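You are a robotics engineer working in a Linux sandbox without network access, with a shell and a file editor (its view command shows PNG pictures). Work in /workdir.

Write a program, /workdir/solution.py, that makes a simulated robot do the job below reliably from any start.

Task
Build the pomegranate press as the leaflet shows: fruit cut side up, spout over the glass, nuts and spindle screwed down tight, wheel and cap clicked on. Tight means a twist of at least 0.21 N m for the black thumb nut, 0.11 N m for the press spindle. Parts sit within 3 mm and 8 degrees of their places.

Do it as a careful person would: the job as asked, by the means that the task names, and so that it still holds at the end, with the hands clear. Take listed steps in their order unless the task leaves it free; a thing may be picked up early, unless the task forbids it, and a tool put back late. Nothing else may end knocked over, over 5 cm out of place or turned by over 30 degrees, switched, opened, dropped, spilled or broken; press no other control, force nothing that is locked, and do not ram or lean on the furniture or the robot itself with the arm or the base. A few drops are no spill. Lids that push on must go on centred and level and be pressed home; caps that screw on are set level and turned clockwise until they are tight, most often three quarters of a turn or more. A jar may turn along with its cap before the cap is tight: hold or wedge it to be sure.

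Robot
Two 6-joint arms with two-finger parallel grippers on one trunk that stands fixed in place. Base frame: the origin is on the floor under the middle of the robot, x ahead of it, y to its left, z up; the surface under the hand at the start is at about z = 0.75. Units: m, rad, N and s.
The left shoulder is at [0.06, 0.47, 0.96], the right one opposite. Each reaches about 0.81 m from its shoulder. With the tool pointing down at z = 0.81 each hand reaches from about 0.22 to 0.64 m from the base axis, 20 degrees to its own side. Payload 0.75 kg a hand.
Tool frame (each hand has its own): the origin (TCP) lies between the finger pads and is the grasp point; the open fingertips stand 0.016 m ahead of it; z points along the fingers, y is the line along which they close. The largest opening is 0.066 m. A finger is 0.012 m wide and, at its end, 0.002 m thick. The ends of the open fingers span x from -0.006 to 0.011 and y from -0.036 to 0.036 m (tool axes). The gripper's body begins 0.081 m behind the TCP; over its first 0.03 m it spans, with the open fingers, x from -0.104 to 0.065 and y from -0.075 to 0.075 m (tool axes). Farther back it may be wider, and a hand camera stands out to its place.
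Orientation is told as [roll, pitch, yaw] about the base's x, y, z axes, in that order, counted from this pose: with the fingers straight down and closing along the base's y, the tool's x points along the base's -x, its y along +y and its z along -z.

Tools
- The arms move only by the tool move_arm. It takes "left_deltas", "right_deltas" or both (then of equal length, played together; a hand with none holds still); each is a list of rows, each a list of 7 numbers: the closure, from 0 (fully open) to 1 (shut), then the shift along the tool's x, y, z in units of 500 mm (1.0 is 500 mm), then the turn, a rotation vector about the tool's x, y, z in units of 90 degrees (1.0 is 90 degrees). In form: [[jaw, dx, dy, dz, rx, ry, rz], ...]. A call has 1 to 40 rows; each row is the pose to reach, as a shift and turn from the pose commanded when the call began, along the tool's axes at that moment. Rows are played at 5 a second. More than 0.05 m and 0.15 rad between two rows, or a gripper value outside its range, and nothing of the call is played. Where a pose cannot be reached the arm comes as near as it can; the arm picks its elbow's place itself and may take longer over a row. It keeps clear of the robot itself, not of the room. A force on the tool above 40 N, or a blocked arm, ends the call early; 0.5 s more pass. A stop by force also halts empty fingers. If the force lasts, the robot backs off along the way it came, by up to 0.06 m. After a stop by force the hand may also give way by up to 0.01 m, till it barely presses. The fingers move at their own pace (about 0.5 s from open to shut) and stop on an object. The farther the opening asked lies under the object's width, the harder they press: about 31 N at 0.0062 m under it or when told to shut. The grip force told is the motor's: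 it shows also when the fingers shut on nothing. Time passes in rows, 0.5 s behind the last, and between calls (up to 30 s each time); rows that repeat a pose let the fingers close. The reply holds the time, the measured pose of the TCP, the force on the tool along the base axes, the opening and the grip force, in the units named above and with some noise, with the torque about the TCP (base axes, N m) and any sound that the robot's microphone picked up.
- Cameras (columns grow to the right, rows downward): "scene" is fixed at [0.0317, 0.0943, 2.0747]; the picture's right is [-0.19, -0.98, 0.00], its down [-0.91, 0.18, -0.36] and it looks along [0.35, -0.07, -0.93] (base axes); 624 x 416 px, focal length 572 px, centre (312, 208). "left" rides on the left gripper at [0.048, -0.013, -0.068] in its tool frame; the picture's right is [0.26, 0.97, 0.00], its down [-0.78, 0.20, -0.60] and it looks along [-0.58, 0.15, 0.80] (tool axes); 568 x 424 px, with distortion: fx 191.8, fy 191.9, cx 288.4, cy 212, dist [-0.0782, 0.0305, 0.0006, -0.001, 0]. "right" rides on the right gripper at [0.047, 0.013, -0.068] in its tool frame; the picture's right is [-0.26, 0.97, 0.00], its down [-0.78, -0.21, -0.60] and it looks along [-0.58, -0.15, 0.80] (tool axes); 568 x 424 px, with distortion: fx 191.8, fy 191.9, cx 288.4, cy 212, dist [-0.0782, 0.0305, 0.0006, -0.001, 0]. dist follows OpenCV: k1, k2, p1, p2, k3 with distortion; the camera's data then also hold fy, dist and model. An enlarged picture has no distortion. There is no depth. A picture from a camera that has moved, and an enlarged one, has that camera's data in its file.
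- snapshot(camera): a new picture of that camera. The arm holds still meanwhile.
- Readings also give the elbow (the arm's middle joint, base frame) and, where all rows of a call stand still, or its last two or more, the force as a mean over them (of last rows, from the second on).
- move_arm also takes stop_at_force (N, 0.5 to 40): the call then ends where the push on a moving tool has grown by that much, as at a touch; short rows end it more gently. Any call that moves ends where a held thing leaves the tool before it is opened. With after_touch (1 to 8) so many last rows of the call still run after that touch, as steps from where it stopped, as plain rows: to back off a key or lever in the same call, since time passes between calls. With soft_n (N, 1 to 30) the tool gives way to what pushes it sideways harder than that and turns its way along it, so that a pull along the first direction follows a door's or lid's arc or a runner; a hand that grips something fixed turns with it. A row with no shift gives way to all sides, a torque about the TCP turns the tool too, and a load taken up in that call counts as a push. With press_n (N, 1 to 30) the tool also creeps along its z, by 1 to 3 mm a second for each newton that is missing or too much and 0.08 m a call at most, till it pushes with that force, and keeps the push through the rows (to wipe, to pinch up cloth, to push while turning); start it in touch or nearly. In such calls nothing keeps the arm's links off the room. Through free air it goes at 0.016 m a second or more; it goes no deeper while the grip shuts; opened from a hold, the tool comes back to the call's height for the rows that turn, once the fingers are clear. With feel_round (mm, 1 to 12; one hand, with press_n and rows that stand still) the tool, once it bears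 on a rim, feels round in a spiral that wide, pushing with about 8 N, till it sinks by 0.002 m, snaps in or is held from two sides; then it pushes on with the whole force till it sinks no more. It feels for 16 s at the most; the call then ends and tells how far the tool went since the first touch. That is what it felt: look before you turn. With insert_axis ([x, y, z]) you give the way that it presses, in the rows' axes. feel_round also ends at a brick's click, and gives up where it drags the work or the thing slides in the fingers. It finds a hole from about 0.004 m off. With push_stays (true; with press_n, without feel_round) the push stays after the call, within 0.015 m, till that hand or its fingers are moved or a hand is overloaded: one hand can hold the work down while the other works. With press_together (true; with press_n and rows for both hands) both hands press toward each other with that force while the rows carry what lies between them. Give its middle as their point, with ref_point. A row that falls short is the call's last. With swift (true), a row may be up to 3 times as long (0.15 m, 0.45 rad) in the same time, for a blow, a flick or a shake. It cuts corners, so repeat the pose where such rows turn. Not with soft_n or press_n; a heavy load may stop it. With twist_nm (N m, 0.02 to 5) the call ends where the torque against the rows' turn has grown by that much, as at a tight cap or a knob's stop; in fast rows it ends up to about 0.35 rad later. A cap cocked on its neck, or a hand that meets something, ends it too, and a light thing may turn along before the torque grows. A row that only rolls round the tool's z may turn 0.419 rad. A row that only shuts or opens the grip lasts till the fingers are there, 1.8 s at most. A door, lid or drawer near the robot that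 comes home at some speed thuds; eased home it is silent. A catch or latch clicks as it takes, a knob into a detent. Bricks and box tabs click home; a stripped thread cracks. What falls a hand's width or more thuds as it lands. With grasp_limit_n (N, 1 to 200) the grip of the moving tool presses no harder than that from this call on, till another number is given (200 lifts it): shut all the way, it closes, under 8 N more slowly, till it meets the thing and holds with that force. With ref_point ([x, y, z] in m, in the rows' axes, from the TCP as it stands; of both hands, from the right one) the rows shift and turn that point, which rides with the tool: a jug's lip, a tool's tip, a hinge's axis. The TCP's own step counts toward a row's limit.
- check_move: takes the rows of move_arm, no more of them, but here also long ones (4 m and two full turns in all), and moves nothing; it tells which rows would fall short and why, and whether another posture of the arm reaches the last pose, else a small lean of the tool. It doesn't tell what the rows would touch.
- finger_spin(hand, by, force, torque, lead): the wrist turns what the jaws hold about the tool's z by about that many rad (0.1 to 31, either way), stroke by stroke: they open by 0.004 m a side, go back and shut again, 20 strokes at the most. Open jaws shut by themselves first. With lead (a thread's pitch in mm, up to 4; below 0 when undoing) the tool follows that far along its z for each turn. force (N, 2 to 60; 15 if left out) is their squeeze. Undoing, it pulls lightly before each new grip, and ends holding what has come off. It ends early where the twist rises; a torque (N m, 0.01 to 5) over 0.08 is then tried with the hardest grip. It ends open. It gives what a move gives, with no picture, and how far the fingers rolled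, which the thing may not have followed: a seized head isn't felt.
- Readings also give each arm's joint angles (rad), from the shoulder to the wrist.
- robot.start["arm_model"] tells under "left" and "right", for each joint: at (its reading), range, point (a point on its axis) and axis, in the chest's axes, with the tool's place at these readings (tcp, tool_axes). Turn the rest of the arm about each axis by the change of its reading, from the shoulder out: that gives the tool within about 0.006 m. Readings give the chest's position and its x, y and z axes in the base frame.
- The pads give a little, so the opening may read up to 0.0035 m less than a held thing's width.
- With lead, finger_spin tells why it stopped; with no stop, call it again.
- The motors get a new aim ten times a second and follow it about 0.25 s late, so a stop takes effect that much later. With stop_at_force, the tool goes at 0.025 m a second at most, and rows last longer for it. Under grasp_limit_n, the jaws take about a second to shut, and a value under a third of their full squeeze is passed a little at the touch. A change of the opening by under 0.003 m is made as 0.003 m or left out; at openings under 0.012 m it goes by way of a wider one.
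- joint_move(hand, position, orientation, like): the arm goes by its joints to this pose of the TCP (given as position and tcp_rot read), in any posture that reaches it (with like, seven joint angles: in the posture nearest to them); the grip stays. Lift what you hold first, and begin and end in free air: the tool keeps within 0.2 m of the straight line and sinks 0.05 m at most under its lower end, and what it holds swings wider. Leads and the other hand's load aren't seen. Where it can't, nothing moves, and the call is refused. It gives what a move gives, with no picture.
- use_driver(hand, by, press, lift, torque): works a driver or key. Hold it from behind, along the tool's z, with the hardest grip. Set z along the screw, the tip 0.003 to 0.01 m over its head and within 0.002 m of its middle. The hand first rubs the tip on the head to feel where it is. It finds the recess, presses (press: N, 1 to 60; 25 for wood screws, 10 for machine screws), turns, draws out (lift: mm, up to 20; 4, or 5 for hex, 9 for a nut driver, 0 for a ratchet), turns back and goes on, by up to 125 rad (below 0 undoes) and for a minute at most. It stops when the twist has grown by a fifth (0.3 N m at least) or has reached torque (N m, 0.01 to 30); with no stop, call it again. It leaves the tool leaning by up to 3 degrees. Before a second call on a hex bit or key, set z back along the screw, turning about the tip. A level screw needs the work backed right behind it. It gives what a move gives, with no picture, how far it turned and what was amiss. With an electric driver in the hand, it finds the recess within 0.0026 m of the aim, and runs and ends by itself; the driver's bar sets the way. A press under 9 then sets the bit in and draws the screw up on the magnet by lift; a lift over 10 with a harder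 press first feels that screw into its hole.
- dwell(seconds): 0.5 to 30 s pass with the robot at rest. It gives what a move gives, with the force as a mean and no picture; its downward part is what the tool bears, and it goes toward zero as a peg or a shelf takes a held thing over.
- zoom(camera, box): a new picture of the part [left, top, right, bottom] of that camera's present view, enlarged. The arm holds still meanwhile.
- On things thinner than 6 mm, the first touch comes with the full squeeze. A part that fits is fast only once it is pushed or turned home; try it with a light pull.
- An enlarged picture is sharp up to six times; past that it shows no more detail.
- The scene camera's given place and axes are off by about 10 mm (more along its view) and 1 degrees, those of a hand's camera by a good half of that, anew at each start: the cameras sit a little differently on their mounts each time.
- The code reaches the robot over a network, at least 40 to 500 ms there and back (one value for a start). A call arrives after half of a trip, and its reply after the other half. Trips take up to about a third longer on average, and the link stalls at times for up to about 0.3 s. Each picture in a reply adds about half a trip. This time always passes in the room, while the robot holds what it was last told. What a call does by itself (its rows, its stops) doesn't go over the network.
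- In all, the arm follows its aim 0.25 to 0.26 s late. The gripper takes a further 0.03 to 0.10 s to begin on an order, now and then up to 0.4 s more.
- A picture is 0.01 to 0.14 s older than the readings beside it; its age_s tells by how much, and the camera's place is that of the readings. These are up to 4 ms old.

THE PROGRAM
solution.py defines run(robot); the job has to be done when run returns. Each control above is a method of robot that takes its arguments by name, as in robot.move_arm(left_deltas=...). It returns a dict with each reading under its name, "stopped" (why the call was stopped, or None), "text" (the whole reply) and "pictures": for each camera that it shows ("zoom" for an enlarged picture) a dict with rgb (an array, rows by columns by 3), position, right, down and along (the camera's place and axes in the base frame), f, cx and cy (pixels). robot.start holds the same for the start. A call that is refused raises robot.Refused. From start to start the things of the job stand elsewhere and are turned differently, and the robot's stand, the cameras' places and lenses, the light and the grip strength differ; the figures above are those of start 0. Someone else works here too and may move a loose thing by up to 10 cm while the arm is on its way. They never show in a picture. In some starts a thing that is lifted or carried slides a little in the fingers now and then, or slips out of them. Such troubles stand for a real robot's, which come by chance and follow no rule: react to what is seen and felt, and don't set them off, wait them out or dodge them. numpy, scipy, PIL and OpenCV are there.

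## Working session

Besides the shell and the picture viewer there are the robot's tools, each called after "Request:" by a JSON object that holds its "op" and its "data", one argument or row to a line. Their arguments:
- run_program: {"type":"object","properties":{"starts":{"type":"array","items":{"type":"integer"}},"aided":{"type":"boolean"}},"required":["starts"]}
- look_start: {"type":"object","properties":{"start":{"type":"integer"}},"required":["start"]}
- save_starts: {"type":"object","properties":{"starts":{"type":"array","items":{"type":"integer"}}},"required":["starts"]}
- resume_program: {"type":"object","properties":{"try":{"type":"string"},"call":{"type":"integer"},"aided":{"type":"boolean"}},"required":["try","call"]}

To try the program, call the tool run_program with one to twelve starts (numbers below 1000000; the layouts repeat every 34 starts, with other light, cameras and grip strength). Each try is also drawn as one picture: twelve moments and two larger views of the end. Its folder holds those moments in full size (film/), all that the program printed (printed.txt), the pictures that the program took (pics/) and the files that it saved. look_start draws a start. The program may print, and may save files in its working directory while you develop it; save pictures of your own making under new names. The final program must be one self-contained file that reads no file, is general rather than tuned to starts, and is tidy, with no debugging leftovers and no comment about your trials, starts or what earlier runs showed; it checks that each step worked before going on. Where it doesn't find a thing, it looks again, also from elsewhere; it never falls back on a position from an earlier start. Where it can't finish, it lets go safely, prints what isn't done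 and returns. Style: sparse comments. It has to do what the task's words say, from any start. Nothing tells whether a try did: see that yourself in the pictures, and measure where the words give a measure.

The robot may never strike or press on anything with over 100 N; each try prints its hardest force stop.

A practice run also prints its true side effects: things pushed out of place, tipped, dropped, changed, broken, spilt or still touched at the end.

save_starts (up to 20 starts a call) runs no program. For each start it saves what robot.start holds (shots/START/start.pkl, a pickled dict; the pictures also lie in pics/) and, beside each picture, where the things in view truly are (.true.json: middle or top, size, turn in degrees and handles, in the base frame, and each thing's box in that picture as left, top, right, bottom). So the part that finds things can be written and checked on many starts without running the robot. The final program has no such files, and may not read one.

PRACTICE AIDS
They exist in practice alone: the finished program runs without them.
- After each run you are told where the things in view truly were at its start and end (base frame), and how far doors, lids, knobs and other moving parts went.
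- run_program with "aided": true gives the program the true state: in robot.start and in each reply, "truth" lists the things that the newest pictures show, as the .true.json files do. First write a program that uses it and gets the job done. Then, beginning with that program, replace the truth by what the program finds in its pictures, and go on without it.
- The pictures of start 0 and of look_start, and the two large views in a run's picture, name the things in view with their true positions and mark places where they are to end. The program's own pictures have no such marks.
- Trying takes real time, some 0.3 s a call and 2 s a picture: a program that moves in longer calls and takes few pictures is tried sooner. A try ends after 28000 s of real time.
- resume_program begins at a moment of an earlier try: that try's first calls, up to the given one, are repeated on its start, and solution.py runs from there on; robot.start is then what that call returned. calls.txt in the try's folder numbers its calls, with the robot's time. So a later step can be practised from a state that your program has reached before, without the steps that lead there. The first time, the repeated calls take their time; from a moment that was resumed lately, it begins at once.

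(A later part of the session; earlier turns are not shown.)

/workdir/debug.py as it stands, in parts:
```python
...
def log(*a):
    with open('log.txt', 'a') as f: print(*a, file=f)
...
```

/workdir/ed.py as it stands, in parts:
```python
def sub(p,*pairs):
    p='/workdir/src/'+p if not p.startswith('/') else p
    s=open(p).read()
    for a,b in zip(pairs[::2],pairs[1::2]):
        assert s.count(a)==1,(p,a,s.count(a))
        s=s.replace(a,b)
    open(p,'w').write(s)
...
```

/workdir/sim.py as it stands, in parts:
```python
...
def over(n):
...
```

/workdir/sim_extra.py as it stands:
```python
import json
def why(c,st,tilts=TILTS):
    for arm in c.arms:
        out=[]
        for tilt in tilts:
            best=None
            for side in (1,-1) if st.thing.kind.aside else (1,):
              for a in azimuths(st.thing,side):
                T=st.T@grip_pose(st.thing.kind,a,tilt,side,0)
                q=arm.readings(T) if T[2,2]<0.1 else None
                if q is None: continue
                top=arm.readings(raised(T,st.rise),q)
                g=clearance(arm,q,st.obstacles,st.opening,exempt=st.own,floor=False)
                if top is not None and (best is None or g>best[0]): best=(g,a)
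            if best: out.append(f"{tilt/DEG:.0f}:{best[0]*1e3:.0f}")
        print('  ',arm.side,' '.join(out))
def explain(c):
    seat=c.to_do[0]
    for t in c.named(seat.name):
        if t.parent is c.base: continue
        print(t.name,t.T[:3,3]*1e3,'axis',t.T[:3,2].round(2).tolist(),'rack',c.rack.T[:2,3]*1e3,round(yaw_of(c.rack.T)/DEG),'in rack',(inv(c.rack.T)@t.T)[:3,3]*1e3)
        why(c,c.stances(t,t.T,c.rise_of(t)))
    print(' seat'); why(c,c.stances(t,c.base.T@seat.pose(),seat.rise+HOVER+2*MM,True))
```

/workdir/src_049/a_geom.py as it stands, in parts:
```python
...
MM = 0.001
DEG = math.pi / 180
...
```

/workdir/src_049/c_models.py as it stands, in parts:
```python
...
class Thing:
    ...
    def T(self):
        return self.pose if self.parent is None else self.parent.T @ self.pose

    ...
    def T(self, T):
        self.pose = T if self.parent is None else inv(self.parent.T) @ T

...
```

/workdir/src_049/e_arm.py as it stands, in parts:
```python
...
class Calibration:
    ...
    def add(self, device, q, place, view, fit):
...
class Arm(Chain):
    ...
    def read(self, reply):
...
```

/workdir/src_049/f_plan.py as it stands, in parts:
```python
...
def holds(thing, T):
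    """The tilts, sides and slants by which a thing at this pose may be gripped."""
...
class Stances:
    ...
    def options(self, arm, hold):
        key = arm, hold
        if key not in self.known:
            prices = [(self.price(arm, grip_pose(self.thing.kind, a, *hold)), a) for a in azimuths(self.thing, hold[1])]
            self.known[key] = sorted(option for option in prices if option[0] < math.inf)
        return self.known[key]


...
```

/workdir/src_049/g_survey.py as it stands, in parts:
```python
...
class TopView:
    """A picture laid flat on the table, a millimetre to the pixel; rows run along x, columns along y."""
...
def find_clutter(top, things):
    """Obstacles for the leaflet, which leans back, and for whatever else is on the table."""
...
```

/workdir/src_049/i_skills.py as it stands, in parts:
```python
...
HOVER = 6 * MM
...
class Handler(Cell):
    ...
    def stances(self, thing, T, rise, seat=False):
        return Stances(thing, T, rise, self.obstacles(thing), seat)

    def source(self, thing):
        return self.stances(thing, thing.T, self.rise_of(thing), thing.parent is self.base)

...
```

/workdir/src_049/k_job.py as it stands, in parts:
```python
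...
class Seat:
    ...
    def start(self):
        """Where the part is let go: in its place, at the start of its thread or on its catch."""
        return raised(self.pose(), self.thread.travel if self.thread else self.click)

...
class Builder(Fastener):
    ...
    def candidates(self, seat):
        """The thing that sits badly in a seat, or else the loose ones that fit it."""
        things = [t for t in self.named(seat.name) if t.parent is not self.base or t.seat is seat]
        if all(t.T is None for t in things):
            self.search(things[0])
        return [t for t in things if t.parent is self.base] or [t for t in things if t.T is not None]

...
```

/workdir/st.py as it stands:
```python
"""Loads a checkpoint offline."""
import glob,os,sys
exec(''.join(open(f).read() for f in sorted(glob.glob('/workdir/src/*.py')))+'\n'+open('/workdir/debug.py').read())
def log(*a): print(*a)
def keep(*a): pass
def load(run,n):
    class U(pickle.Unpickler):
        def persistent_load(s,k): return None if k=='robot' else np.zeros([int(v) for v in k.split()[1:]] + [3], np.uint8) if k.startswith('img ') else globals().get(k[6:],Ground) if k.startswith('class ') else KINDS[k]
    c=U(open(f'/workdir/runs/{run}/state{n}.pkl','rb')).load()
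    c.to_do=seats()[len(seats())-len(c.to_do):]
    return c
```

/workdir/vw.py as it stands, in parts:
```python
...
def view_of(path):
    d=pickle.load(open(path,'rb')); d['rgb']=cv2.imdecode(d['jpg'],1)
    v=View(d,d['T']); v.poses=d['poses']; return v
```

```bash
cd /workdir; cat vw.py debug.py m_run.py sim.py; ./L 049_start27 30
```

```text
exec(open('/workdir/st.py').read())
def view_of(path):
    d=pickle.load(open(path,'rb')); d['rgb']=cv2.imdecode(d['jpg'],1)
    v=View(d,d['T']); v.poses=d['poses']; return v
import pickle, time, os, sys, traceback
np.set_printoptions(precision=1, suppress=True, linewidth=200)
_LOG = []
def log(*a):
    with open('log.txt', 'a') as f: print(*a, file=f)
def mmdeg(d): return np.round(np.array(d) / np.repeat([MM, DEG], 3)[:len(d)], 1)
_N = [0]; _TRUE = {}; _LAST = ['']
def keep(view, items, tag):
    img = view.rgb.copy()
    for (shape, T), col in zip(items, itertools.cycle([(0, 255, 0), (0, 255, 255), (255, 0, 255), (255, 255, 0)])):
        p, _ = outline(view, shape, T, (), 5)
        for u in np.round(view.pixels(apply(T, p))).astype(int): img[u[1], u[0]] = col
    os.makedirs('k', exist_ok=True); _N[0] += 1
    cv2.imwrite(f'k/{_N[0]:03d}_{tag}.jpg', img[::-1, ::-1, ::-1], [cv2.IMWRITE_JPEG_QUALITY, 88])
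    pickle.dump(dict(jpg=cv2.imencode('.jpg', view.rgb, [cv2.IMWRITE_JPEG_QUALITY, 93, cv2.IMWRITE_JPEG_SAMPLING_FACTOR, cv2.IMWRITE_JPEG_SAMPLING_FACTOR_444])[1], f=view.f, cx=view.centre[0] + .5, cy=view.centre[1] + .5, T=view.T, poses=[T for _, T in items]), open(f'k/{_N[0]:03d}_{tag}.pkl', 'wb'))
    log(f'  [k {_N[0]}]')
def said(reply):
    return ' | '.join(l for l in reply['text'].split('\n') if 'out of reach' in l or l and not l.startswith(('left', 'right', 'chest', 'time', 'truth', 'The picture')))[:300]
class Counted:
    def __init__(s, robot, n=0): s.r, s.n, s.start, s.Refused, s.truth = robot, n, robot.start, robot.Refused, None
    def __getattr__(s, k):
        f = getattr(s.r, k)
        def call(**a):
            s.n += 1
            r = f(**a); s.truth = r.get('truth') or s.truth
            if r.get('truth'):
                T = r['truth']; T = T['things'] if isinstance(T, dict) else T
                _TRUE.update({x['name']: x for x in T})
            return r
        return call
class _P(pickle.Pickler):
    def persistent_id(s, o):
        if isinstance(o, Counted): return 'robot'
        if isinstance(o, np.ndarray) and o.dtype == np.uint8 and o.ndim == 3: return 'img %d %d' % o.shape[:2]
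        if isinstance(o, Kind): return [k for k in KINDS if KINDS[k] is o][0]
        if isinstance(o, type) and o.__name__ in globals() and globals()[o.__name__] is o and o.__module__ == Thing.__module__: return 'class ' + o.__name__
def checkpoint(cell):
    log(f'=== checkpoint {cell.robot.n} cpu {time.process_time():.0f} next {cell.to_do[0].name if cell.to_do else None}')
    trace(cell)
    g = cell.ground and cell.ground.maps
    if cell.ground: cell.ground.maps = g.astype(np.float16)
    with open(f'state{cell.robot.n}.pkl', 'wb') as f: _P(f).dump(cell)
    if cell.ground: cell.ground.maps = g
def restore(path, robot):
    class U(pickle.Unpickler):
        def persistent_load(s, k): return robot if k == 'robot' else np.zeros([int(v) for v in k.split()[1:]] + [3], np.uint8) if k.startswith('img ') else None if k == 'none' else globals().get(k[6:], Ground) if k.startswith('class ') else KINDS[k]
    return U(open(path, 'rb')).load()
def begin(robot):
    if robot.start['time_s'] > 1:
        def when(run_, n): return float(open(f'/workdir/runs/{run_}/calls.txt').read().split('\n' + n + ' ')[1].split()[0])
        run_, n = min((l.split() for l in open('/workdir/resume.txt') if l.strip()), key=lambda l: abs(when(*l) - robot.start['time_s']))
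        c = restore(f'/workdir/runs/{run_}/state{n}.pkl', Counted(robot, int(n)))
        old, all_ = c.to_do, seats()
        c.done, c.to_do = all_[:len(all_) - len(old)], all_[len(all_) - len(old):]
        for t in c.things:
            if t.seat is not None:
                was, t.seat = t.seat, [x for x in all_ if x.name == t.seat.name and norm(x.at - t.seat.at) < 0.01][0]
                if getattr(was, 'part', getattr(was, 'started', None)) is t: t.seat.part = t
        for a in c.arms: a.__dict__.setdefault('clicked', False)
        if c.to_do[0].name == 'cap': c.named('wheel')[0].pose[2, 3] = 0.198
        return c
    return Builder(Counted(robot))
def show(c, tag, *watch):
    T = c.robot.truth or []
    T = T['things'] if isinstance(T, dict) else T
    log(tag, [(x['name'][-8:], x['centre'], x.get('yaw'), x.get('tilt')) for x in T if any(k in x['name'] for k in watch)])
def truly(c, thing):
    try: return _truly(c, thing)
    except Exception as e: return 'TRUE? ' + repr(e)
def _truly(c, thing):
    T = c.robot.truth or []
    T = T['things'] if isinstance(T, dict) else T
    key = {'plate': 'press plate', 'pan': 'juice pan', 'fruit': 'pomegranate half'}.get(thing.name, thing.name)
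    b = [x for x in T if 'press base' in x['name']]; m = [x for x in T if key in x['name']]
    if not b or not m: return ''
    x = min(m, key=lambda x: norm(np.array(x['centre']) - thing.T[:3, 3]))
    B = frame(b[0]['centre'], rz(b[0]['yaw'] * DEG)) @ frame((0, 0.0285, -0.096))
    p = apply(inv(B), np.array(x['centre']) + (rz(x['yaw'] * DEG) @ (0, 0.017, 0) if thing.name == 'pan' else 0)) * 1e3
    return f"TRUE {p[:2]} foot {x['foot_top_z'][0] * 1e3 - 750:.0f} tilt {x['tilt']} yaw {(x['yaw'] - b[0]['yaw'] + 180) % 360 - 180}"
def probe(c, arm, tag):
    if not c.robot.truth: return
    c.robot.zoom(camera=arm.side, box=[70, 50, 498, 374])
    t = arm.held; P = inv(c.base.T) @ t.T
    log(f"  probe {tag} {t.name} thought {apply(P, (0, 0, t.kind.top / 2))[:2] * 1e3} foot {P[2, 3] * 1e3:.1f} {truly(c, t)} F {arm.force}")
def trace(c):
    b = [x for n, x in _TRUE.items() if 'press base' in n]
    if not b: return
    B = frame(b[0]['centre'], rz(b[0]['yaw'] * DEG)) @ frame((0, 0.0285, -0.096)); out = []
    for n, x in _TRUE.items():
        for key in ('glass', 'strainer', 'juice pan', 'disc', 'pomegranate half', 'basket', 'press plate', 'crossbar'):
            if key in n and 'yaw' in x:
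                p = apply(inv(B), np.array(x['centre']) + (rz(x['yaw'] * DEG) @ (0, 0.017, 0) if 'pan' in key else 0))[:2] * 1e3 - (0, RING_Y * (key in ('glass', 'strainer')))
                if norm(p) < 15: out.append(f"{key.split()[-1][:2]} {p[0]:.0f},{p[1]:.0f}" + (f" y{(x['yaw'] - b[0]['yaw'] + 180) % 360 - 180:.0f}" if 'pan' in key else '') + (f" t{x['tilt']}" if x['tilt'] > 1 else ''))
    log('TRACE', ' | '.join(sorted(out)))
def moved(arm, count, free, before, lag, part, aim):
    with open('moves.txt', 'a') as f: print(arm.sign, count, int(free), int(arm.held is not None), *np.round(np.r_[before, lag, part[-1], aim, arm.q, arm.band(arm.q), part[max(-6, -count)]], 5), file=f)
def run(robot):
    c = begin(robot)
    stop = open('/workdir/stop.txt').read().strip()
    old = Builder.step
    def step(s):
        if s.to_do[0].name == stop: raise SystemError('stop')
        return old(s)
    Builder.step = step
    try:
        c.build()
        c.stand_back()
        log('FINISHED', [s.name for s in c.to_do])
    except Exception as e:
        log('ENDED', [f.name for f in traceback.extract_tb(e.__traceback__)][2:], repr(e), traceback.extract_tb(e.__traceback__)[-1].lineno)
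"""Planning only: ideal arms, no pictures. sim.py [starts]"""
exec(open('/workdir/st.py').read())
LOG=[]
def log(*a): LOG.append(' '.join(map(str,a)))
def checkpoint(c): pass
def over(n):
    for d in sorted(glob.glob(f'/workdir/runs/0[3-9]*_start{n}'))[::-1]:
        f=sorted(glob.glob(d+'/k/0[0-3]*_over.pkl')); st=sorted(int(x.split('state')[1][:-4]) for x in glob.glob(d+'/state*.pkl'))
        if f and st and st[0]<150:
            o=pickle.load(open(f[0],'rb')); o['rgb']=cv2.imdecode(o['jpg'],1)
            return View(o,o['T']),load(d.split('/')[-1],st[0]).base.T
    d=sorted(glob.glob(f'/workdir/runs/01[12]_start{n}'))[-1]
    o=pickle.load(open(d+'/over.pkl','rb'));c=pickle.load(open(d+'/cal.pkl','rb'))
    return View(o,c['scene']),c['base']
class R:
    truth=None
    start=pickle.load(open('/workdir/shots/0/start.pkl','rb'))
def _play(s,path,free=True,lead=True,**o):
    s.q=path[-1]; s.rowsum=getattr(s,'rowsum',0)+len(path)
def _jaw(s,opening,force=None):
    s.jaw=1-opening/FULL_OPENING; s.opening=max(opening,s.want)
def _settle(s,T,*a,**k):
    q=s.readings(T,s.q)
    if q is None: log('settle out of reach')
    else: s.q=q
    return 0
Arm.play,Arm.set_jaw,Arm.settle,Arm.want=_play,_jaw,_settle,0.007
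Arm.look=lambda *a,**k: None
class Sim(Builder):
    def setup(s,n):
        v,B=over(n); s.top=TopView(v); s.base.T=B
        for a in s.arms: a.q=s.rest(a)
        s.rack=Thing('rack',level(find_rack(s.top).T)); s.things+=[s.rack]+[Thing(k) for k in PARTS]
        for name,S in RACK_SEATS.items():
            for t,at in zip(s.named(name),S): t.mount(s.rack,frame(np.array(at)*MM))
        Builder.take_stock(s); s.ground.maps[...,1]=1
        sp=s.named('spindle')[0]
        if sp.T is None:
            tr=[t for t in json.load(open(f'/workdir/shots/{n%34}/pics/000_scene.true.json'))['things'] if 'spindle' in t['name']][0]
            sp.T=lying((*tr['centre'][:2],TABLE+.013),0.5,8*DEG,sp.kind)
    def look_over(s): return s.top
    def take_stock(s):
        for a in s.arms: s.park(a)
    def find_close(s,arm,thing): arm.want=thing.kind.width; return 0
    def sight_held(s,arm): pass
    def sight_press(s,arm,*a,**k): arm.want=arm.want if arm.held else .007
    def inspect(s,arm,thing,w):
        arm.line(arm.tool(s.lookout(arm,arm.T,0.025,thing))); thing.pose=level(frame(w[:3,3],thing.pose[:3,:3]),w[2,3]); return 0
    def press(s,arm,*a,**o): arm.clicked=True
    def twist(s,arm,thing,*a): return True,0
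    def wind_back(s,*a): pass
    def follow_up(s,*a): pass
    def build(s):
        while s.to_do:
            s.to_do[0].steps+=1; s.step(); assert not s.to_do or s.to_do[0].steps<12
    def sink(s,arm,goal,depth,speed,**o):
        Builder.sink(s,arm,goal,depth,speed,**o); arm.settle(goal); return 0
    def haul(s,end):
        holds=[inv(s.base.T)@a.T for a in s.arms]; s.base.T=end
        for a,h in zip(s.arms,holds): a.settle(end@h)
exec(open('/workdir/sim_extra.py').read())
def trial(n):
    LOG.clear(); t0=time.time(); c=Sim(R); c.setup(n); err=''
    try: c.build()
    except Exception as e:
        err=traceback.format_exc().splitlines(); err=' '.join(l.split(', in ')[-1] for l in err if ', in ' in l)[-70:]+' '+err[-1]
        pickle.dump(0,open('/dev/null','wb')); c.robot=None
    picks=[l.split() for l in LOG if l.startswith('pick')]
    out=f"{n} {time.time()-t0:.0f}s {[l[6:18] for l in LOG if l.startswith('stand')][-1:]} {[l.replace('np.float64','') for l in LOG if l.startswith('drag')]} "+' '.join(f"{p[1][:4]}{p[2][0].upper()}{p[6]}" for p in picks)+' V'+' '.join(l.split()[1][1:4] for l in LOG if 'vantage' in l)+'\n      '+err
    return out.rstrip(),c
if __name__=='__main__':
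    from multiprocessing import Pool
    def f(n): return trial(n)[0]
    ns=[int(a) for a in sys.argv[1:]] or [0,1,3,5,6,7,10,12,13,15,16,17,19]
    for o in Pool(2).imap(f,ns): print(o,flush=True)
  rack 0.70 [-0.5  0.  -1.1  0.   0.  -0.1]
TROUBLE no way is found to bring the nut to its place
=== checkpoint 893 cpu 166 next nut
TRACE ba 0,2 | cr 0,1 | di 1,2 | gl -1,-0 | ha 1,1 | pa 0,0 y-1 | pl 1,1 | st 0,-0
  base 0.57 [ 0.6  0.7  1.3  0.1  0.1 -0.1]
  rack 0.70 [-0.5  0.1 -1.   0.   0.  -0. ]
TROUBLE no way is found to bring the nut to its place
=== checkpoint 902 cpu 168 next nut
TRACE ba 0,2 | cr 0,1 | di 1,2 | gl -1,-0 | ha 1,1 | pa 0,0 y-1 | pl 1,1 | st 0,-0
  base 0.57 [ 0.6  0.7  1.3  0.1  0.1 -0.2]
  rack 0.70 [-0.5  0.1 -1.   0.   0.  -0.1]
TROUBLE no way is found to bring the nut to its place
=== checkpoint 911 cpu 171 next nut
TRACE ba 0,2 | cr 0,1 | di 1,2 | gl -1,-0 | ha 1,1 | pa 0,0 y-1 | pl 1,1 | st 0,-0
  base 0.57 [ 0.6  0.7  1.3  0.1  0.1 -0.1]
  rack 0.69 [-0.5  0.1 -1.   0.   0.  -0.1]
TROUBLE no way is found to bring the nut to its place
=== checkpoint 920 cpu 174 next nut
TRACE ba 0,2 | cr 0,1 | di 1,2 | gl -1,-0 | ha 1,1 | pa 0,0 y-1 | pl 1,1 | st 0,-0
  base 0.57 [ 0.6  0.7  1.3  0.1  0.1 -0.1]
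  rack 0.70 [-0.6  0.2 -0.8  0.   0.  -0.1]
TROUBLE no way is found to bring the nut to its place
=== checkpoint 929 cpu 177 next nut
TRACE ba 0,2 | cr 0,1 | di 1,2 | gl -1,-0 | ha 1,1 | pa 0,0 y-1 | pl 1,1 | st 0,-0
  base 0.57 [ 0.6  0.8  1.3  0.1  0.1 -0.1]
  rack 0.70 [-0.5  0.1 -1.   0.   0.  -0.1]
TROUBLE no way is found to bring the nut to its place
=== checkpoint 938 cpu 180 next nut
TRACE ba 0,2 | cr 0,1 | di 1,2 | gl -1,-0 | ha 1,1 | pa 0,0 y-1 | pl 1,1 | st 0,-0
FINISHED ['nut', 'spindle', 'wheel', 'cap']
```

```bash
cd /workdir; export OMP_NUM_THREADS=1 OPENBLAS_NUM_THREADS=1; cat st.py; cat > t.py <<'E'
exec(open('vw.py').read())
c=load('049_start27',873)
for t in c.things:
    if t.parent is None or t.name=='nut': print(t.name, None if t.T is None else t.T[:3,3]*1e3, t.parent and t.parent.name, t.seat and t.seat.at*1e3)
print(c.clutter[3:]*1e3)
seat=c.to_do[0]; print(seat.at*1e3, seat.part)
for t in c.candidates(seat):
    s=c.source(t); tg=c.stances(t,c.base.T@seat.start(),seat.rise+HOVER+2*MM,True)
    for arm in c.arms:
        print(arm.side,'src',[(round(h[0]/DEG),round(s.options(arm,h)[0][0],1)) for h in holds(t,t.T) if s.options(arm,h)])
        print(arm.side,'tgt',[(round(h[0]/DEG),round(tg.options(arm,h)[0][0],1)) for h in holds(t,t.T) if tg.options(arm,h)])
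E
python t.py; grep -n 'checkpoint\|TROUBLE\|^plan\|^pick\|not found' runs/049_start27/log.txt | sed -n '/checkpoint 7/,$p' | head -40
```

```text
"""Loads a checkpoint offline."""
import glob,os,sys
exec(''.join(open(f).read() for f in sorted(glob.glob('/workdir/src/*.py')))+'\n'+open('/workdir/debug.py').read())
def log(*a): print(*a)
def keep(*a): pass
def load(run,n):
    class U(pickle.Unpickler):
        def persistent_load(s,k): return None if k=='robot' else np.zeros([int(v) for v in k.split()[1:]] + [3], np.uint8) if k.startswith('img ') else globals().get(k[6:],Ground) if k.startswith('class ') else KINDS[k]
    c=U(open(f'/workdir/runs/{run}/state{n}.pkl','rb')).load()
    c.to_do=seats()[len(seats())-len(c.to_do):]
    return c
base [379.8 -35.6 750.4] None None
rack [ 623.2 -305.2  750. ] None None
nut [ 320.6 -238.2  750. ] None None
nut [380.2  37.3 923.9] base [-72.1   0.  173.8]
spindle [ 608.  -145.2  758.2] None None
wheel [ 347.4 -349.3  750. ] None None
cap [353.3 129.7 750. ] None None
[[ 867.    31.   150.   223.     0.     0.     0.   850.  1000.     0. ]
 [ 887.    31.   150.   223.     0.     0.     0.   950.  1000.     0. ]
 [ 907.    31.   150.   223.     0.     0.     0.  1050.  1000.     0. ]
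 [ 280.  -394.    10.    31.     0.     0.     0.   800.  1000.     0. ]
 [ 286.  -300.     4.    10.     0.     0.     0.   780.  1000.     0. ]
 [ 286.5 -260.5    3.5   15.5    0.     0.     0.   791.  1000.     0. ]
 [ 301.5 -394.    11.5   31.     0.     0.     0.   800.  1000.     0. ]
 [ 301.5 -277.5   11.5   32.5    0.     0.     0.   800.  1000.     0. ]
 [ 301.5 -173.5   11.5   34.5    0.     0.     0.   800.  1000.     0. ]
 [ 332.5 -407.     7.5   19.     0.     0.     0.   798.  1000.     0. ]
 [ 339.  -152.5    1.    11.5    0.     0.     0.   783.  1000.     0. ]
 [ 346.  -407.5    6.    18.5    0.     0.     0.   797.  1000.     0. ]
 [ 352.5 -200.    12.5   61.     0.     0.     0.   800.  1000.     0. ]
 [ 389.   493.     1.    42.     0.     0.     0.   800.  1000.     0. ]
 [ 415.   491.    25.    93.     0.     0.     0.   800.  1000.     0. ]
 [ 465.   493.    25.    95.     0.     0.     0.   800.  1000.     0. ]
 [ 515.   493.5   25.    96.5    0.     0.     0.   800.  1000.     0. ]
 [ 565.   494.5   25.    97.5    0.     0.     0.   800.  1000.     0. ]
 [ 603.   494.    13.    96.     0.     0.     0.   800.  1000.     0. ]]
[ 72.1   0.  173.8] None
left src []
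left tgt [(-32, np.float64(0.9)), (32, np.float64(1.1)), (-41, np.float64(1.1)), (41, np.float64(1.5)), (-50, np.float64(1.5)), (50, np.float64(2.1)), (-60, np.float64(2.1)), (60, np.float64(2.7)), (-72, np.float64(2.9)), (72, np.float64(3.7)), (-85, np.float64(4.3)), (85, np.float64(4.9))]
right src []
right tgt [(0, np.float64(0.2)), (-12, np.float64(0.3)), (12, np.float64(0.4)), (-22, np.float64(0.5)), (22, np.float64(0.7)), (-32, np.float64(0.7)), (32, np.float64(1.1)), (-41, np.float64(1.1)), (41, np.float64(1.5)), (-50, np.float64(1.5)), (50, np.float64(2.0)), (-60, np.float64(2.0)), (60, np.float64(2.7)), (-72, np.float64(2.8)), (72, np.float64(3.6)), (-85, np.float64(3.8)), (85, np.float64(4.7))]
70:=== checkpoint 74 cpu 8 next glass
89:pick disc left az 270 tilt 0 1
114:=== checkpoint 103 cpu 19 next glass
123:pick nut right az 300 tilt -12 1
146:=== checkpoint 134 cpu 31 next glass
154:pick cap left az 150 tilt -12 1
178:=== checkpoint 164 cpu 44 next glass
243:=== checkpoint 211 cpu 60 next glass
251:plan glass [(0.4, True)]
252:pick glass left az 180 tilt 0 1
296:=== checkpoint 252 cpu 70 next strainer
304:plan strainer [(0.8, True)]
305:pick strainer left az 195 tilt 0 1
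353:=== checkpoint 296 cpu 77 next pan
361:plan pan [(4.3, True)]
362:pick pan left az 75 tilt 32 -1
411:=== checkpoint 340 cpu 84 next disc
419:plan disc [(3.6, True)]
420:pick disc left az 60 tilt -12 1
465:=== checkpoint 381 cpu 91 next fruit
473:plan fruit [(0.6, True)]
474:pick fruit left az 45 tilt -12 1
547:=== checkpoint 440 cpu 98 next basket
555:plan basket [(2.6, True)]
556:pick basket left az 210 tilt 0 -1
625:=== checkpoint 495 cpu 107 next plate
633:plan plate [(0.7, True)]
634:pick plate left az 90 tilt -12 1
682:=== checkpoint 537 cpu 114 next column
690:plan column [(1.9, True), (2.2, True)]
691:pick column right az 330 tilt -32 1
747:=== checkpoint 586 cpu 120 next column
755:plan column [(1.6, True)]
756:pick column right az 285 tilt -22 1
804:=== checkpoint 630 cpu 127 next crossbar
811:plan crossbar [(0.2, True)]
812:pick crossbar right az 270 tilt 0 1
857:=== checkpoint 669 cpu 133 next washer
864:plan washer [(4.2, True), (4.2, True)]
865:pick washer right az 0 tilt -22 1
```

```bash
cd /workdir; ls runs/049_start27/k/*over.jpg | tail -12; sed -n '/^class TopView/,/^def survey/p' src/g_survey.py | head -150; sed -n '/^def find_clutter/,$p' src/g_survey.py
```

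```text
runs/049_start27/k/129_over.jpg
runs/049_start27/k/138_over.jpg
runs/049_start27/k/147_over.jpg
runs/049_start27/k/149_over.jpg
runs/049_start27/k/158_over.jpg
runs/049_start27/k/163_over.jpg
runs/049_start27/k/164_over.jpg
runs/049_start27/k/165_over.jpg
runs/049_start27/k/166_over.jpg
runs/049_start27/k/167_over.jpg
runs/049_start27/k/168_over.jpg
runs/049_start27/k/169_over.jpg
class TopView:
    """A picture laid flat on the table, a millimetre to the pixel; rows run along x, columns along y."""

    def __init__(self, view):
        self.view, self.origin = view, AREA.min(0) - (0.03, 0.03, 0)
        self.size = ((np.ptp(AREA, axis=0)[1::-1] + 0.09) / MM).astype(int)
        lens = np.array([[view.f, 0, view.centre[0]], [0, view.f, view.centre[1]], [0, 0, 1]])
        self.H = np.linalg.inv(lens @ inv(view.T)[:3] @ np.c_[[0, MM, 0, 0], [MM, 0, 0, 0], [*self.origin, 1]])
        self.rgb = self.flatten(view.smooth)
        shown = cv2.warpPerspective(np.ones(view.size[::-1], np.uint8), self.H, self.size) > 0
        r, g, b = np.moveaxis(np.log(self.rgb + 4), 2, 0)
        middle = shown & (g > np.percentile(g[shown], 80) - 0.8)
        middle[:100] = middle[450:] = False
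        warmth, blush = (v - np.median(v[middle]) for v in (r - b, r - g))
        wood = shown & (abs(warmth) < 0.22) & (abs(blush) < 0.12) & (g > np.median(g[middle]) - 0.8)
        light = cv2.blur(g * wood, (121, 121)) / np.maximum(cv2.blur(wood * np.float32(1), (121, 121)), 1e-3)
        grey = warmth < -0.35
        self.colours = {"wood": wood, "grey": grey, "red": 2 * blush - warmth > 0.4, "any": shown,
                        "black": grey & (g < light - 0.15), "white": grey & (g > light + 0.2),
                        "steel": grey & (g > light - 0.7), "clear": (abs(warmth + 0.28) < 0.14) & (abs(blush + 0.14) < 0.08),
                        "brass": (warmth > 0.1) & (blush < 0.1), "seeds": cv2.dilate(np.uint8(blush > 0.25), np.ones((7, 7))) > 0}
        self.edges, self.glare = oriented_edges(self.rgb), self.rgb[..., 0] > 235
        contours = cv2.findContours(cv2.morphologyEx(np.uint8(wood), cv2.MORPH_OPEN, np.ones((9, 9))),
                                    cv2.RETR_EXTERNAL, cv2.CHAIN_APPROX_SIMPLE)[0]
        table = cv2.fillConvexPoly(np.zeros(wood.shape, np.uint8), cv2.convexHull(max(contours, key=cv2.contourArea)), 1)
        self.inland = cv2.distanceTransform(np.pad(table, 1), cv2.DIST_L2, 5)[1:-1, 1:-1] * MM
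        self.leaflet = self.pale_sheet()
        self.field = (self.inland > 0) & (cv2.dilate(np.uint8(self.leaflet), np.ones((9, 41))) == 0)
        self.field[int((0.76 - self.origin[0]) / MM):] = False

    def pale_sheet(self):
        """The cells of the leaflet, the one large pale thing at the back of the table."""
        pale = np.uint8(self.colours["grey"] & ~self.colours["black"] & (self.inland > 0))
        pale = cv2.morphologyEx(cv2.morphologyEx(pale, cv2.MORPH_CLOSE, np.ones((5, 5))), cv2.MORPH_OPEN, np.ones((5, 15)))
        pale[:int((0.6 - self.origin[0]) / MM)] = 0
        contours = cv2.findContours(pale, cv2.RETR_EXTERNAL, cv2.CHAIN_APPROX_SIMPLE)[0]
        sheet = np.zeros_like(pale)
        for contour in contours:
            if cv2.contourArea(contour) > 2e4 and cv2.boundingRect(contour)[2] > 300:
                cv2.fillPoly(sheet, [contour], 1)
        sheet = cv2.morphologyEx(cv2.morphologyEx(sheet, cv2.MORPH_CLOSE, np.ones((3, 91))), cv2.MORPH_OPEN, np.ones((3, 101)))
        return cv2.dilate(sheet, np.ones((7, 15))) > 0

    def flatten(self, image):
        return cv2.warpPerspective(image, self.H, self.size, borderMode=cv2.BORDER_REPLICATE)

    def point(self, cell, height=0.0):
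        """The point at this height over the table that is seen at a cell."""
        ground = self.origin + np.r_[cell, 0] * MM
        return ground + (self.view.eye - ground) * height / (self.view.eye[2] - TABLE)

    def cells(self, points):
        eye = self.view.eye
        ground = eye + (points - eye) * (eye[2] - TABLE) / (eye[2] - points[..., 2:])
        return (ground - self.origin)[..., :2] / MM

    def at_height(self, image, height):
        """Moves what an image shows at this height (mm) to the cells that lie right under it."""
        a, b = (self.cells(self.origin + np.array([k, k, height]) * MM)[::-1] for k in (0, 1))
        return cv2.warpAffine(image, np.c_[np.diag(b - a), a], self.size, flags=cv2.INTER_LINEAR | cv2.WARP_INVERSE_MAP)

    def gain(self, height):
        return 1 / (1 - height * MM / (self.view.eye[2] - TABLE))

    def circles(self, radius, height):
        """For each cell, how well a level circle of this radius and height (mm) stands over it."""
        total = 0
        for k in range(48):
            dx, dy = heading(k * math.tau / 48)[:2] * radius * self.gain(height)
            total = total + np.roll(self.edges[(k + 1) // 2 % 12], (-round(dy), -round(dx)), (0, 1))
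        return self.at_height(total / 48, height)

    def share(self, colour, inner, outer, height):
        """For each cell, the share of a level ring over it that has this colour."""
        n = int(outer * self.gain(height)) + 1
        radius = np.hypot(*np.mgrid[-n:n + 1, -n:n + 1]) / self.gain(height)
        kernel = np.float32((radius >= inner) & (radius <= outer))
        return self.at_height(cv2.filter2D(np.float32(self.colours[colour]), -1, kernel / kernel.sum()), height)

    def likeness(self, name):
        rims, colour, *ring = LOOKS[name]
        return np.mean([self.circles(*rim) for rim in rims], 0) * np.minimum(0.15 + 1.2 * self.share(colour, *ring), 1)

    def peaks(self, image, count):
        image = image * self.field
        found = np.argwhere((image == maximum_filter(image, 15)) & (image > 0.3 * image.max()))
        return [(image[tuple(cell)], self.point(cell)) for cell in found[np.argsort(-image[tuple(found.T)])[:count]]]

    def cover(self, things, margin=3):
        """The cells at which these things are seen."""
        mask = np.zeros(self.size[::-1], np.uint8)
        for thing in things:
            for skin in thing.kind.skins:
                cv2.fillConvexPoly(mask, cv2.convexHull(np.int32(self.cells(apply(thing.T, skin))[:, ::-1])), 1)
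        return cv2.dilate(mask, np.ones((2 * margin + 1,) * 2)) > 0

    def patches(self, mask, gaps=3, specks=5):
        """Middle cell, long and short side, direction and area of each patch of a mask, the largest first."""
        mask = cv2.morphologyEx(mask.astype(np.uint8), cv2.MORPH_CLOSE, np.ones((gaps, gaps)))
        mask = cv2.morphologyEx(mask, cv2.MORPH_OPEN, np.ones((specks, specks)))
        found = []
        for contour in cv2.findContours(mask, cv2.RETR_EXTERNAL, cv2.CHAIN_APPROX_SIMPLE)[0]:
            corners = cv2.boxPoints(cv2.minAreaRect(contour))[:, ::-1]
            short, long = sorted((corners[1] - corners[0], corners[2] - corners[1]), key=norm)
            found.append((corners.mean(0), norm(long) * MM, norm(short) * MM, math.atan2(long[1], long[0]),
                          cv2.contourArea(contour) * MM ** 2))
        return sorted(found, key=lambda patch: -patch[4])

    def fit(self, shape, T, others=(), shift=2.0, turn=0.0):
        doubt = spread([shift, shift, 1.5], [0.1, 0.1, turn + 0.01])
        return refine([(self.view, [(t.kind.shape, t.T) for t in others])], shape, T, doubt, T, (3, 2, 1.5, 1, 1))


class Ground:
    """Tells how far points lie inside the table's edge, and how far from anything but bare table."""

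    def __init__(self, top):
        bare = cv2.morphologyEx(np.uint8(top.colours["wood"] | top.glare), cv2.MORPH_CLOSE, np.ones((5, 5))) | (top.inland < 4 * MM)
        self.origin = top.origin
        self.maps = np.dstack([top.inland, cv2.distanceTransform(bare, cv2.DIST_L2, 5) * MM])[::2, ::2].copy()

    def __call__(self, points):
        cells = np.clip((points - self.origin)[:, :2] / (2 * MM), 0, np.array(self.maps.shape[:2]) - 1).astype(int)
        return self.maps[cells[:, 0], cells[:, 1]].T


# Rims (radius, height) of each round thing; then its colour and the ring (radii, height) that has this colour.
LOOKS = {
    "pan": ([(46, 19.5), (43.2, 19.5)], "steel", 8, 36, 4),
    "basket": ([(34, 49.5), (30.6, 49.5)], "steel", 31, 33.5, 50),
    "disc": ([(29, 8.5)], "white", 7, 27, 9),
    "fruit": ([(28.2, 27)], "seeds", 8, 22, 26),
    "wheel": ([(29.3, 13), (29.3, 5), (4.5, 19)], "black", 8, 26, 13),
    "plate": ([(29, 5), (29, 0), (9, 29.5)], "black", 0, 26, 6),
    "strainer": ([(24.6, 21.5), (16.4, 16)], "steel", 0, 24, 18),
    "nut": ([(16, 15.5), (4.5, 15.5)], "black", 6, 14, 16),
    "cap": ([(10.5, 11.9), (10.4, 0)], "red", 0, 8, 12),
    "glass": ([(19.8, 41.5), (20, 0), (17, 7.3)], "clear", 0, 15, 20),
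    "washer": ([(12, 3.5), (4.6, 3.5)], "brass", 6, 11, 4),
    "column": ([(9.5, 139.5), (4.6, 139.5)], "steel", 5, 9, 140),
    "bush": ([(13, 25.5), (6.6, 25.5)], "red", 15, 30, 14),
}


def find_base(top):
    fits = []
    for cell, long, short, direction, _ in top.patches(top.colours["red"]):
        if 0.12 < short and long < 0.4:
            for yaw in direction + np.arange(4) * math.pi / 2:
                prior = frame(top.point(cell, 0.02) - 0.02 * UP, rz(yaw)) @ frame((0, 0.025, 0))
def find_clutter(top, things):
    """Obstacles for the leaflet, which leans back, and for whatever else is on the table."""
    rows = []
    if top.leaflet.any():
        x, y = top.origin[:2, None] + np.array(np.nonzero(top.leaflet)) * MM
        foot = y[x < x.min() + 0.04]
        rows += [[x.min() + 0.155 + 0.2 * h, (foot.min() + foot.max()) / 2, 0.15, np.ptp(foot) / 2, 0, 0, 0, TABLE + h + 0.1, 1, 0]
                 for h in (0, 0.1, 0.2)]
    plain = top.colours["wood"] | top.glare | top.cover(things, 6)
    plain |= cv2.dilate(np.uint8(top.leaflet), np.ones((21, 61))) > 0
    strange = np.uint8(top.colours["any"] & (top.inland > 6 * MM) & ~plain)
    strange = cv2.morphologyEx(cv2.morphologyEx(strange, cv2.MORPH_CLOSE, np.ones((7, 7))), cv2.MORPH_OPEN, np.ones((11, 11)))
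    for row in range(0, int((0.8 - top.origin[0]) / MM), 50):
        for y, x, width, length, _ in cv2.connectedComponentsWithStats(strange[row:row + 50])[2][1:]:
            middle = top.point((row + x + length / 2, y + width / 2))
            rows.append([*middle[:2], length * MM / 2, width * MM / 2, 0, 0, 0, TABLE + min(0.05, width * MM + 0.01), 1, 0])
    return np.array(rows).reshape(-1, 10)
```

```bash
cd /workdir; f=$(ls runs/049_start27/k/*over.jpg | tail -1); python -c "
import cv2;i=cv2.imread('$f')[::-1,::-1];print(i.shape);cv2.imwrite('v/a.png',cv2.resize(i,None,fx=1100/i.shape[1],fy=1100/i.shape[1],interpolation=cv2.INTER_AREA))"
```

```text
(1242, 1539, 3)
```

View /workdir/v/a.png

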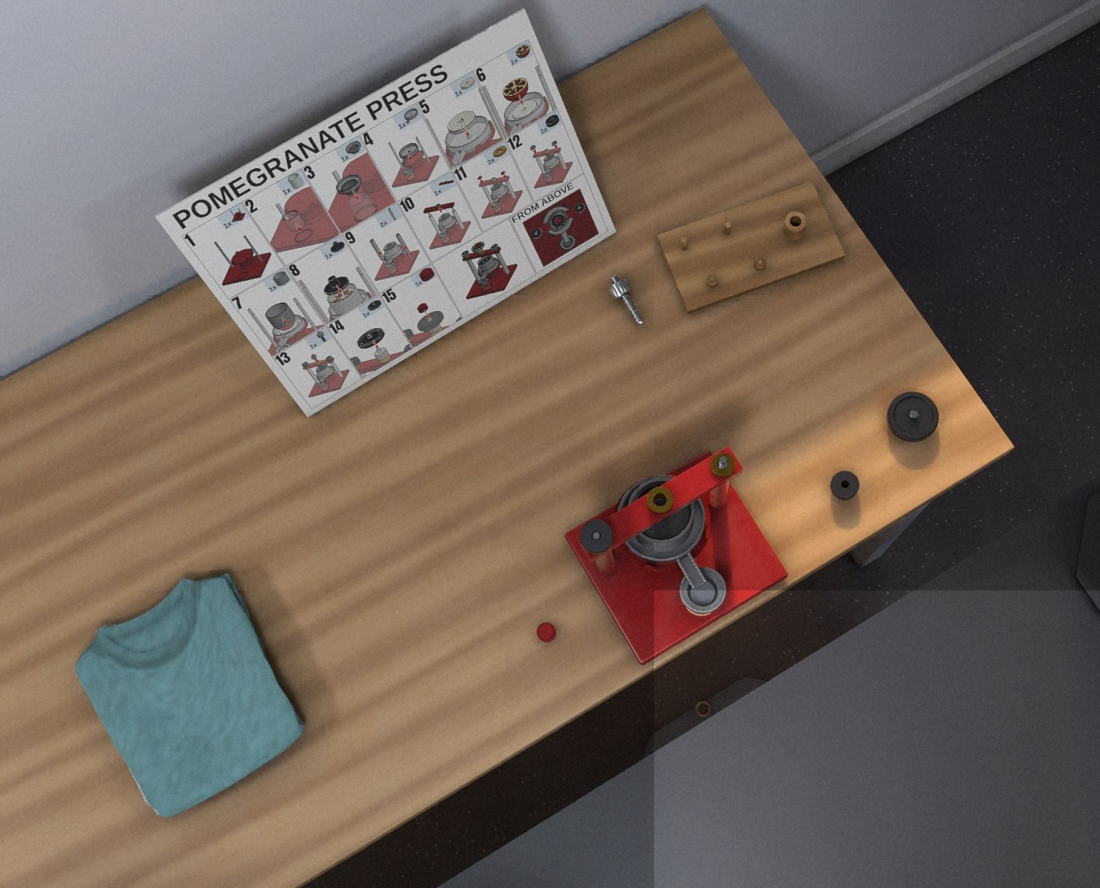

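```bash
cd /workdir; export OMP_NUM_THREADS=1 OPENBLAS_NUM_THREADS=1; cat > t.py <<'E'
exec(open('vw.py').read())
c=load('049_start27',873)
v=view_of(sorted(glob.glob('runs/049_start27/k/*over.pkl'))[-1]); top=TopView(v)
r,g,b=np.moveaxis(np.log(top.rgb+4),2,0)
w=top.colours['wood']&(top.inland>0)
W,B,G=(np.median(x[w]) for x in (r-b,r-g,g))
for p in [(0.3,-0.3),(0.30,-0.18),(0.35,-0.2),(0.3,-0.39),(0.38,-0.28),(0.45,-0.2)]:
    i,j=((np.array(p)-top.origin[:2])*1e3).astype(int); print(p,top.rgb[i,j],'%.2f %.2f %.2f'%((r-b)[i,j]-W,(r-g)[i,j]-B,g[i,j]-G))
# clutter near things in all late runs
seen=set()
for d in sorted(glob.glob('runs/04*_start*'))[::-1]:
    n=d.split('start')[1]
    if n in seen: continue
    st=sorted(int(x.split('state')[1][:-4]) for x in glob.glob(d+'/state*.pkl'))
    if len(st)<8: continue
    seen.add(n); out=[]
    for k in (st[1],st[len(st)//2],st[-1]):
        try: c=load(d.split('/')[-1],k)
        except Exception as e: continue
        cl=c.clutter[3:]; cl=cl[cl[:,0]<0.8]
        out.append(int((np.abs(cl[:,1])-cl[:,3]<0.3).sum()))
    print(n,out,end='; ')
E
python t.py
```

```text
(0.3, -0.3) [189.7 138.4  90.4] 0.23 0.09 0.22
(0.3, -0.18) [188.1 136.4  90.6] 0.21 0.09 0.20
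(0.35, -0.2) [190.4 139.1  92.1] 0.21 0.09 0.22
(0.3, -0.39) [185.2 135.1  85. ] 0.26 0.09 0.19
(0.38, -0.28) [172.3 130.8  92.7] 0.11 0.05 0.16
(0.45, -0.2) [125.7  96.3  71. ] 0.05 0.04 -0.13
54 [0, 0, 0]; 53 [0, 0, 0]; 49 [0, 0, 0]; 33 [0, 0, 0]; 32 [0, 0, 0]; 31 [0, 0, 0]; 30 [0, 0, 0]; 29 [0, 0, 0]; 28 [0, 0, 0]; 27 [8, 7, 7]; 24 [0, 0, 0]; 20 [0, 0, 0]; 48 [0, 1, 1]; 40 [0, 0, 0]; 26 [0, 0, 0]; 25 [0, 0, 0]; 23 [1, 1, 1]; 22 [0, 0, 0]; 21 [0, 0, 0]; 17 [0, 0, 0]; 52 [0, 0, 0]; 50 [0, 0, 0]; 42 [0, 0, 0]; 41 [0, 0, 0]; 38 [0, 0, 0]; 35 [0, 0, 0]; 2 [0, 0, 0]; 19 [0, 0, 0]; 13 [0, 0, 1]; 5 [0, 0, 0]; 3 [0, 0, 0]; 18 [2, 0, 0]; 16 [0, 0, 0]; 15 [4, 0, 0]; 14 [0, 0, 0]; 10 [0, 0, 0]; 1 [0, 2, 2]; 
```

```bash
cd /workdir; export OMP_NUM_THREADS=1 OPENBLAS_NUM_THREADS=1; python - <<'E'
from ed import *
sub('g_survey.py','''        wood = shown & (abs(warmth) < 0.22) & (abs(blush) < 0.12) & (g > np.median(g[middle]) - 0.8)
''','''        shine = g - np.median(g[middle])
        sun = np.clip(warmth - 0.1, 0, np.clip(2 * shine + 0.1, 0, 0.25))
        wood = shown & (abs(warmth - sun) < 0.22) & (abs(blush - 0.4 * sun) < 0.12) & (shine > -0.8)
''')
E
cat > t.py <<'E'
exec(open('vw.py').read())
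ims=[]
for n in (27,48,23,13,18,15,1,31):
    for d in sorted(glob.glob(f'runs/04*_start{n}'))[::-1]:
        st=sorted(int(x.split('state')[1][:-4]) for x in glob.glob(d+'/state*.pkl'))
        if len(st)>=8: break
    ov=sorted(glob.glob(d+'/k/*over.pkl'))
    early=n in (18,15)
    c=load(d.split('/')[-1],st[1] if early else st[-2]); top=TopView(view_of(ov[2] if early else ov[-1]))
    cl=find_clutter(top,[t for t in c.things if t.T is not None])
    im=np.uint8(top.rgb).copy(); im[~top.colours['wood']]=im[~top.colours['wood']]//2+np.uint8([0,0,100])
    for r in cl:
        a=(r[:2]-r[2:4]-top.origin[:2])*1e3; b=(r[:2]+r[2:4]-top.origin[:2])*1e3
        cv2.rectangle(im,(int(a[1]),int(a[0])),(int(b[1]),int(b[0])),(0,255,0),2)
    ims.append(cv2.resize(im[::-1,::-1,::-1],None,fx=.5,fy=.5,interpolation=cv2.INTER_AREA))
cv2.imwrite('v/a.png',np.vstack([np.hstack(ims[i:i+2]) for i in range(0,8,2)]))
E
python t.py
```

```text
(no output)
```

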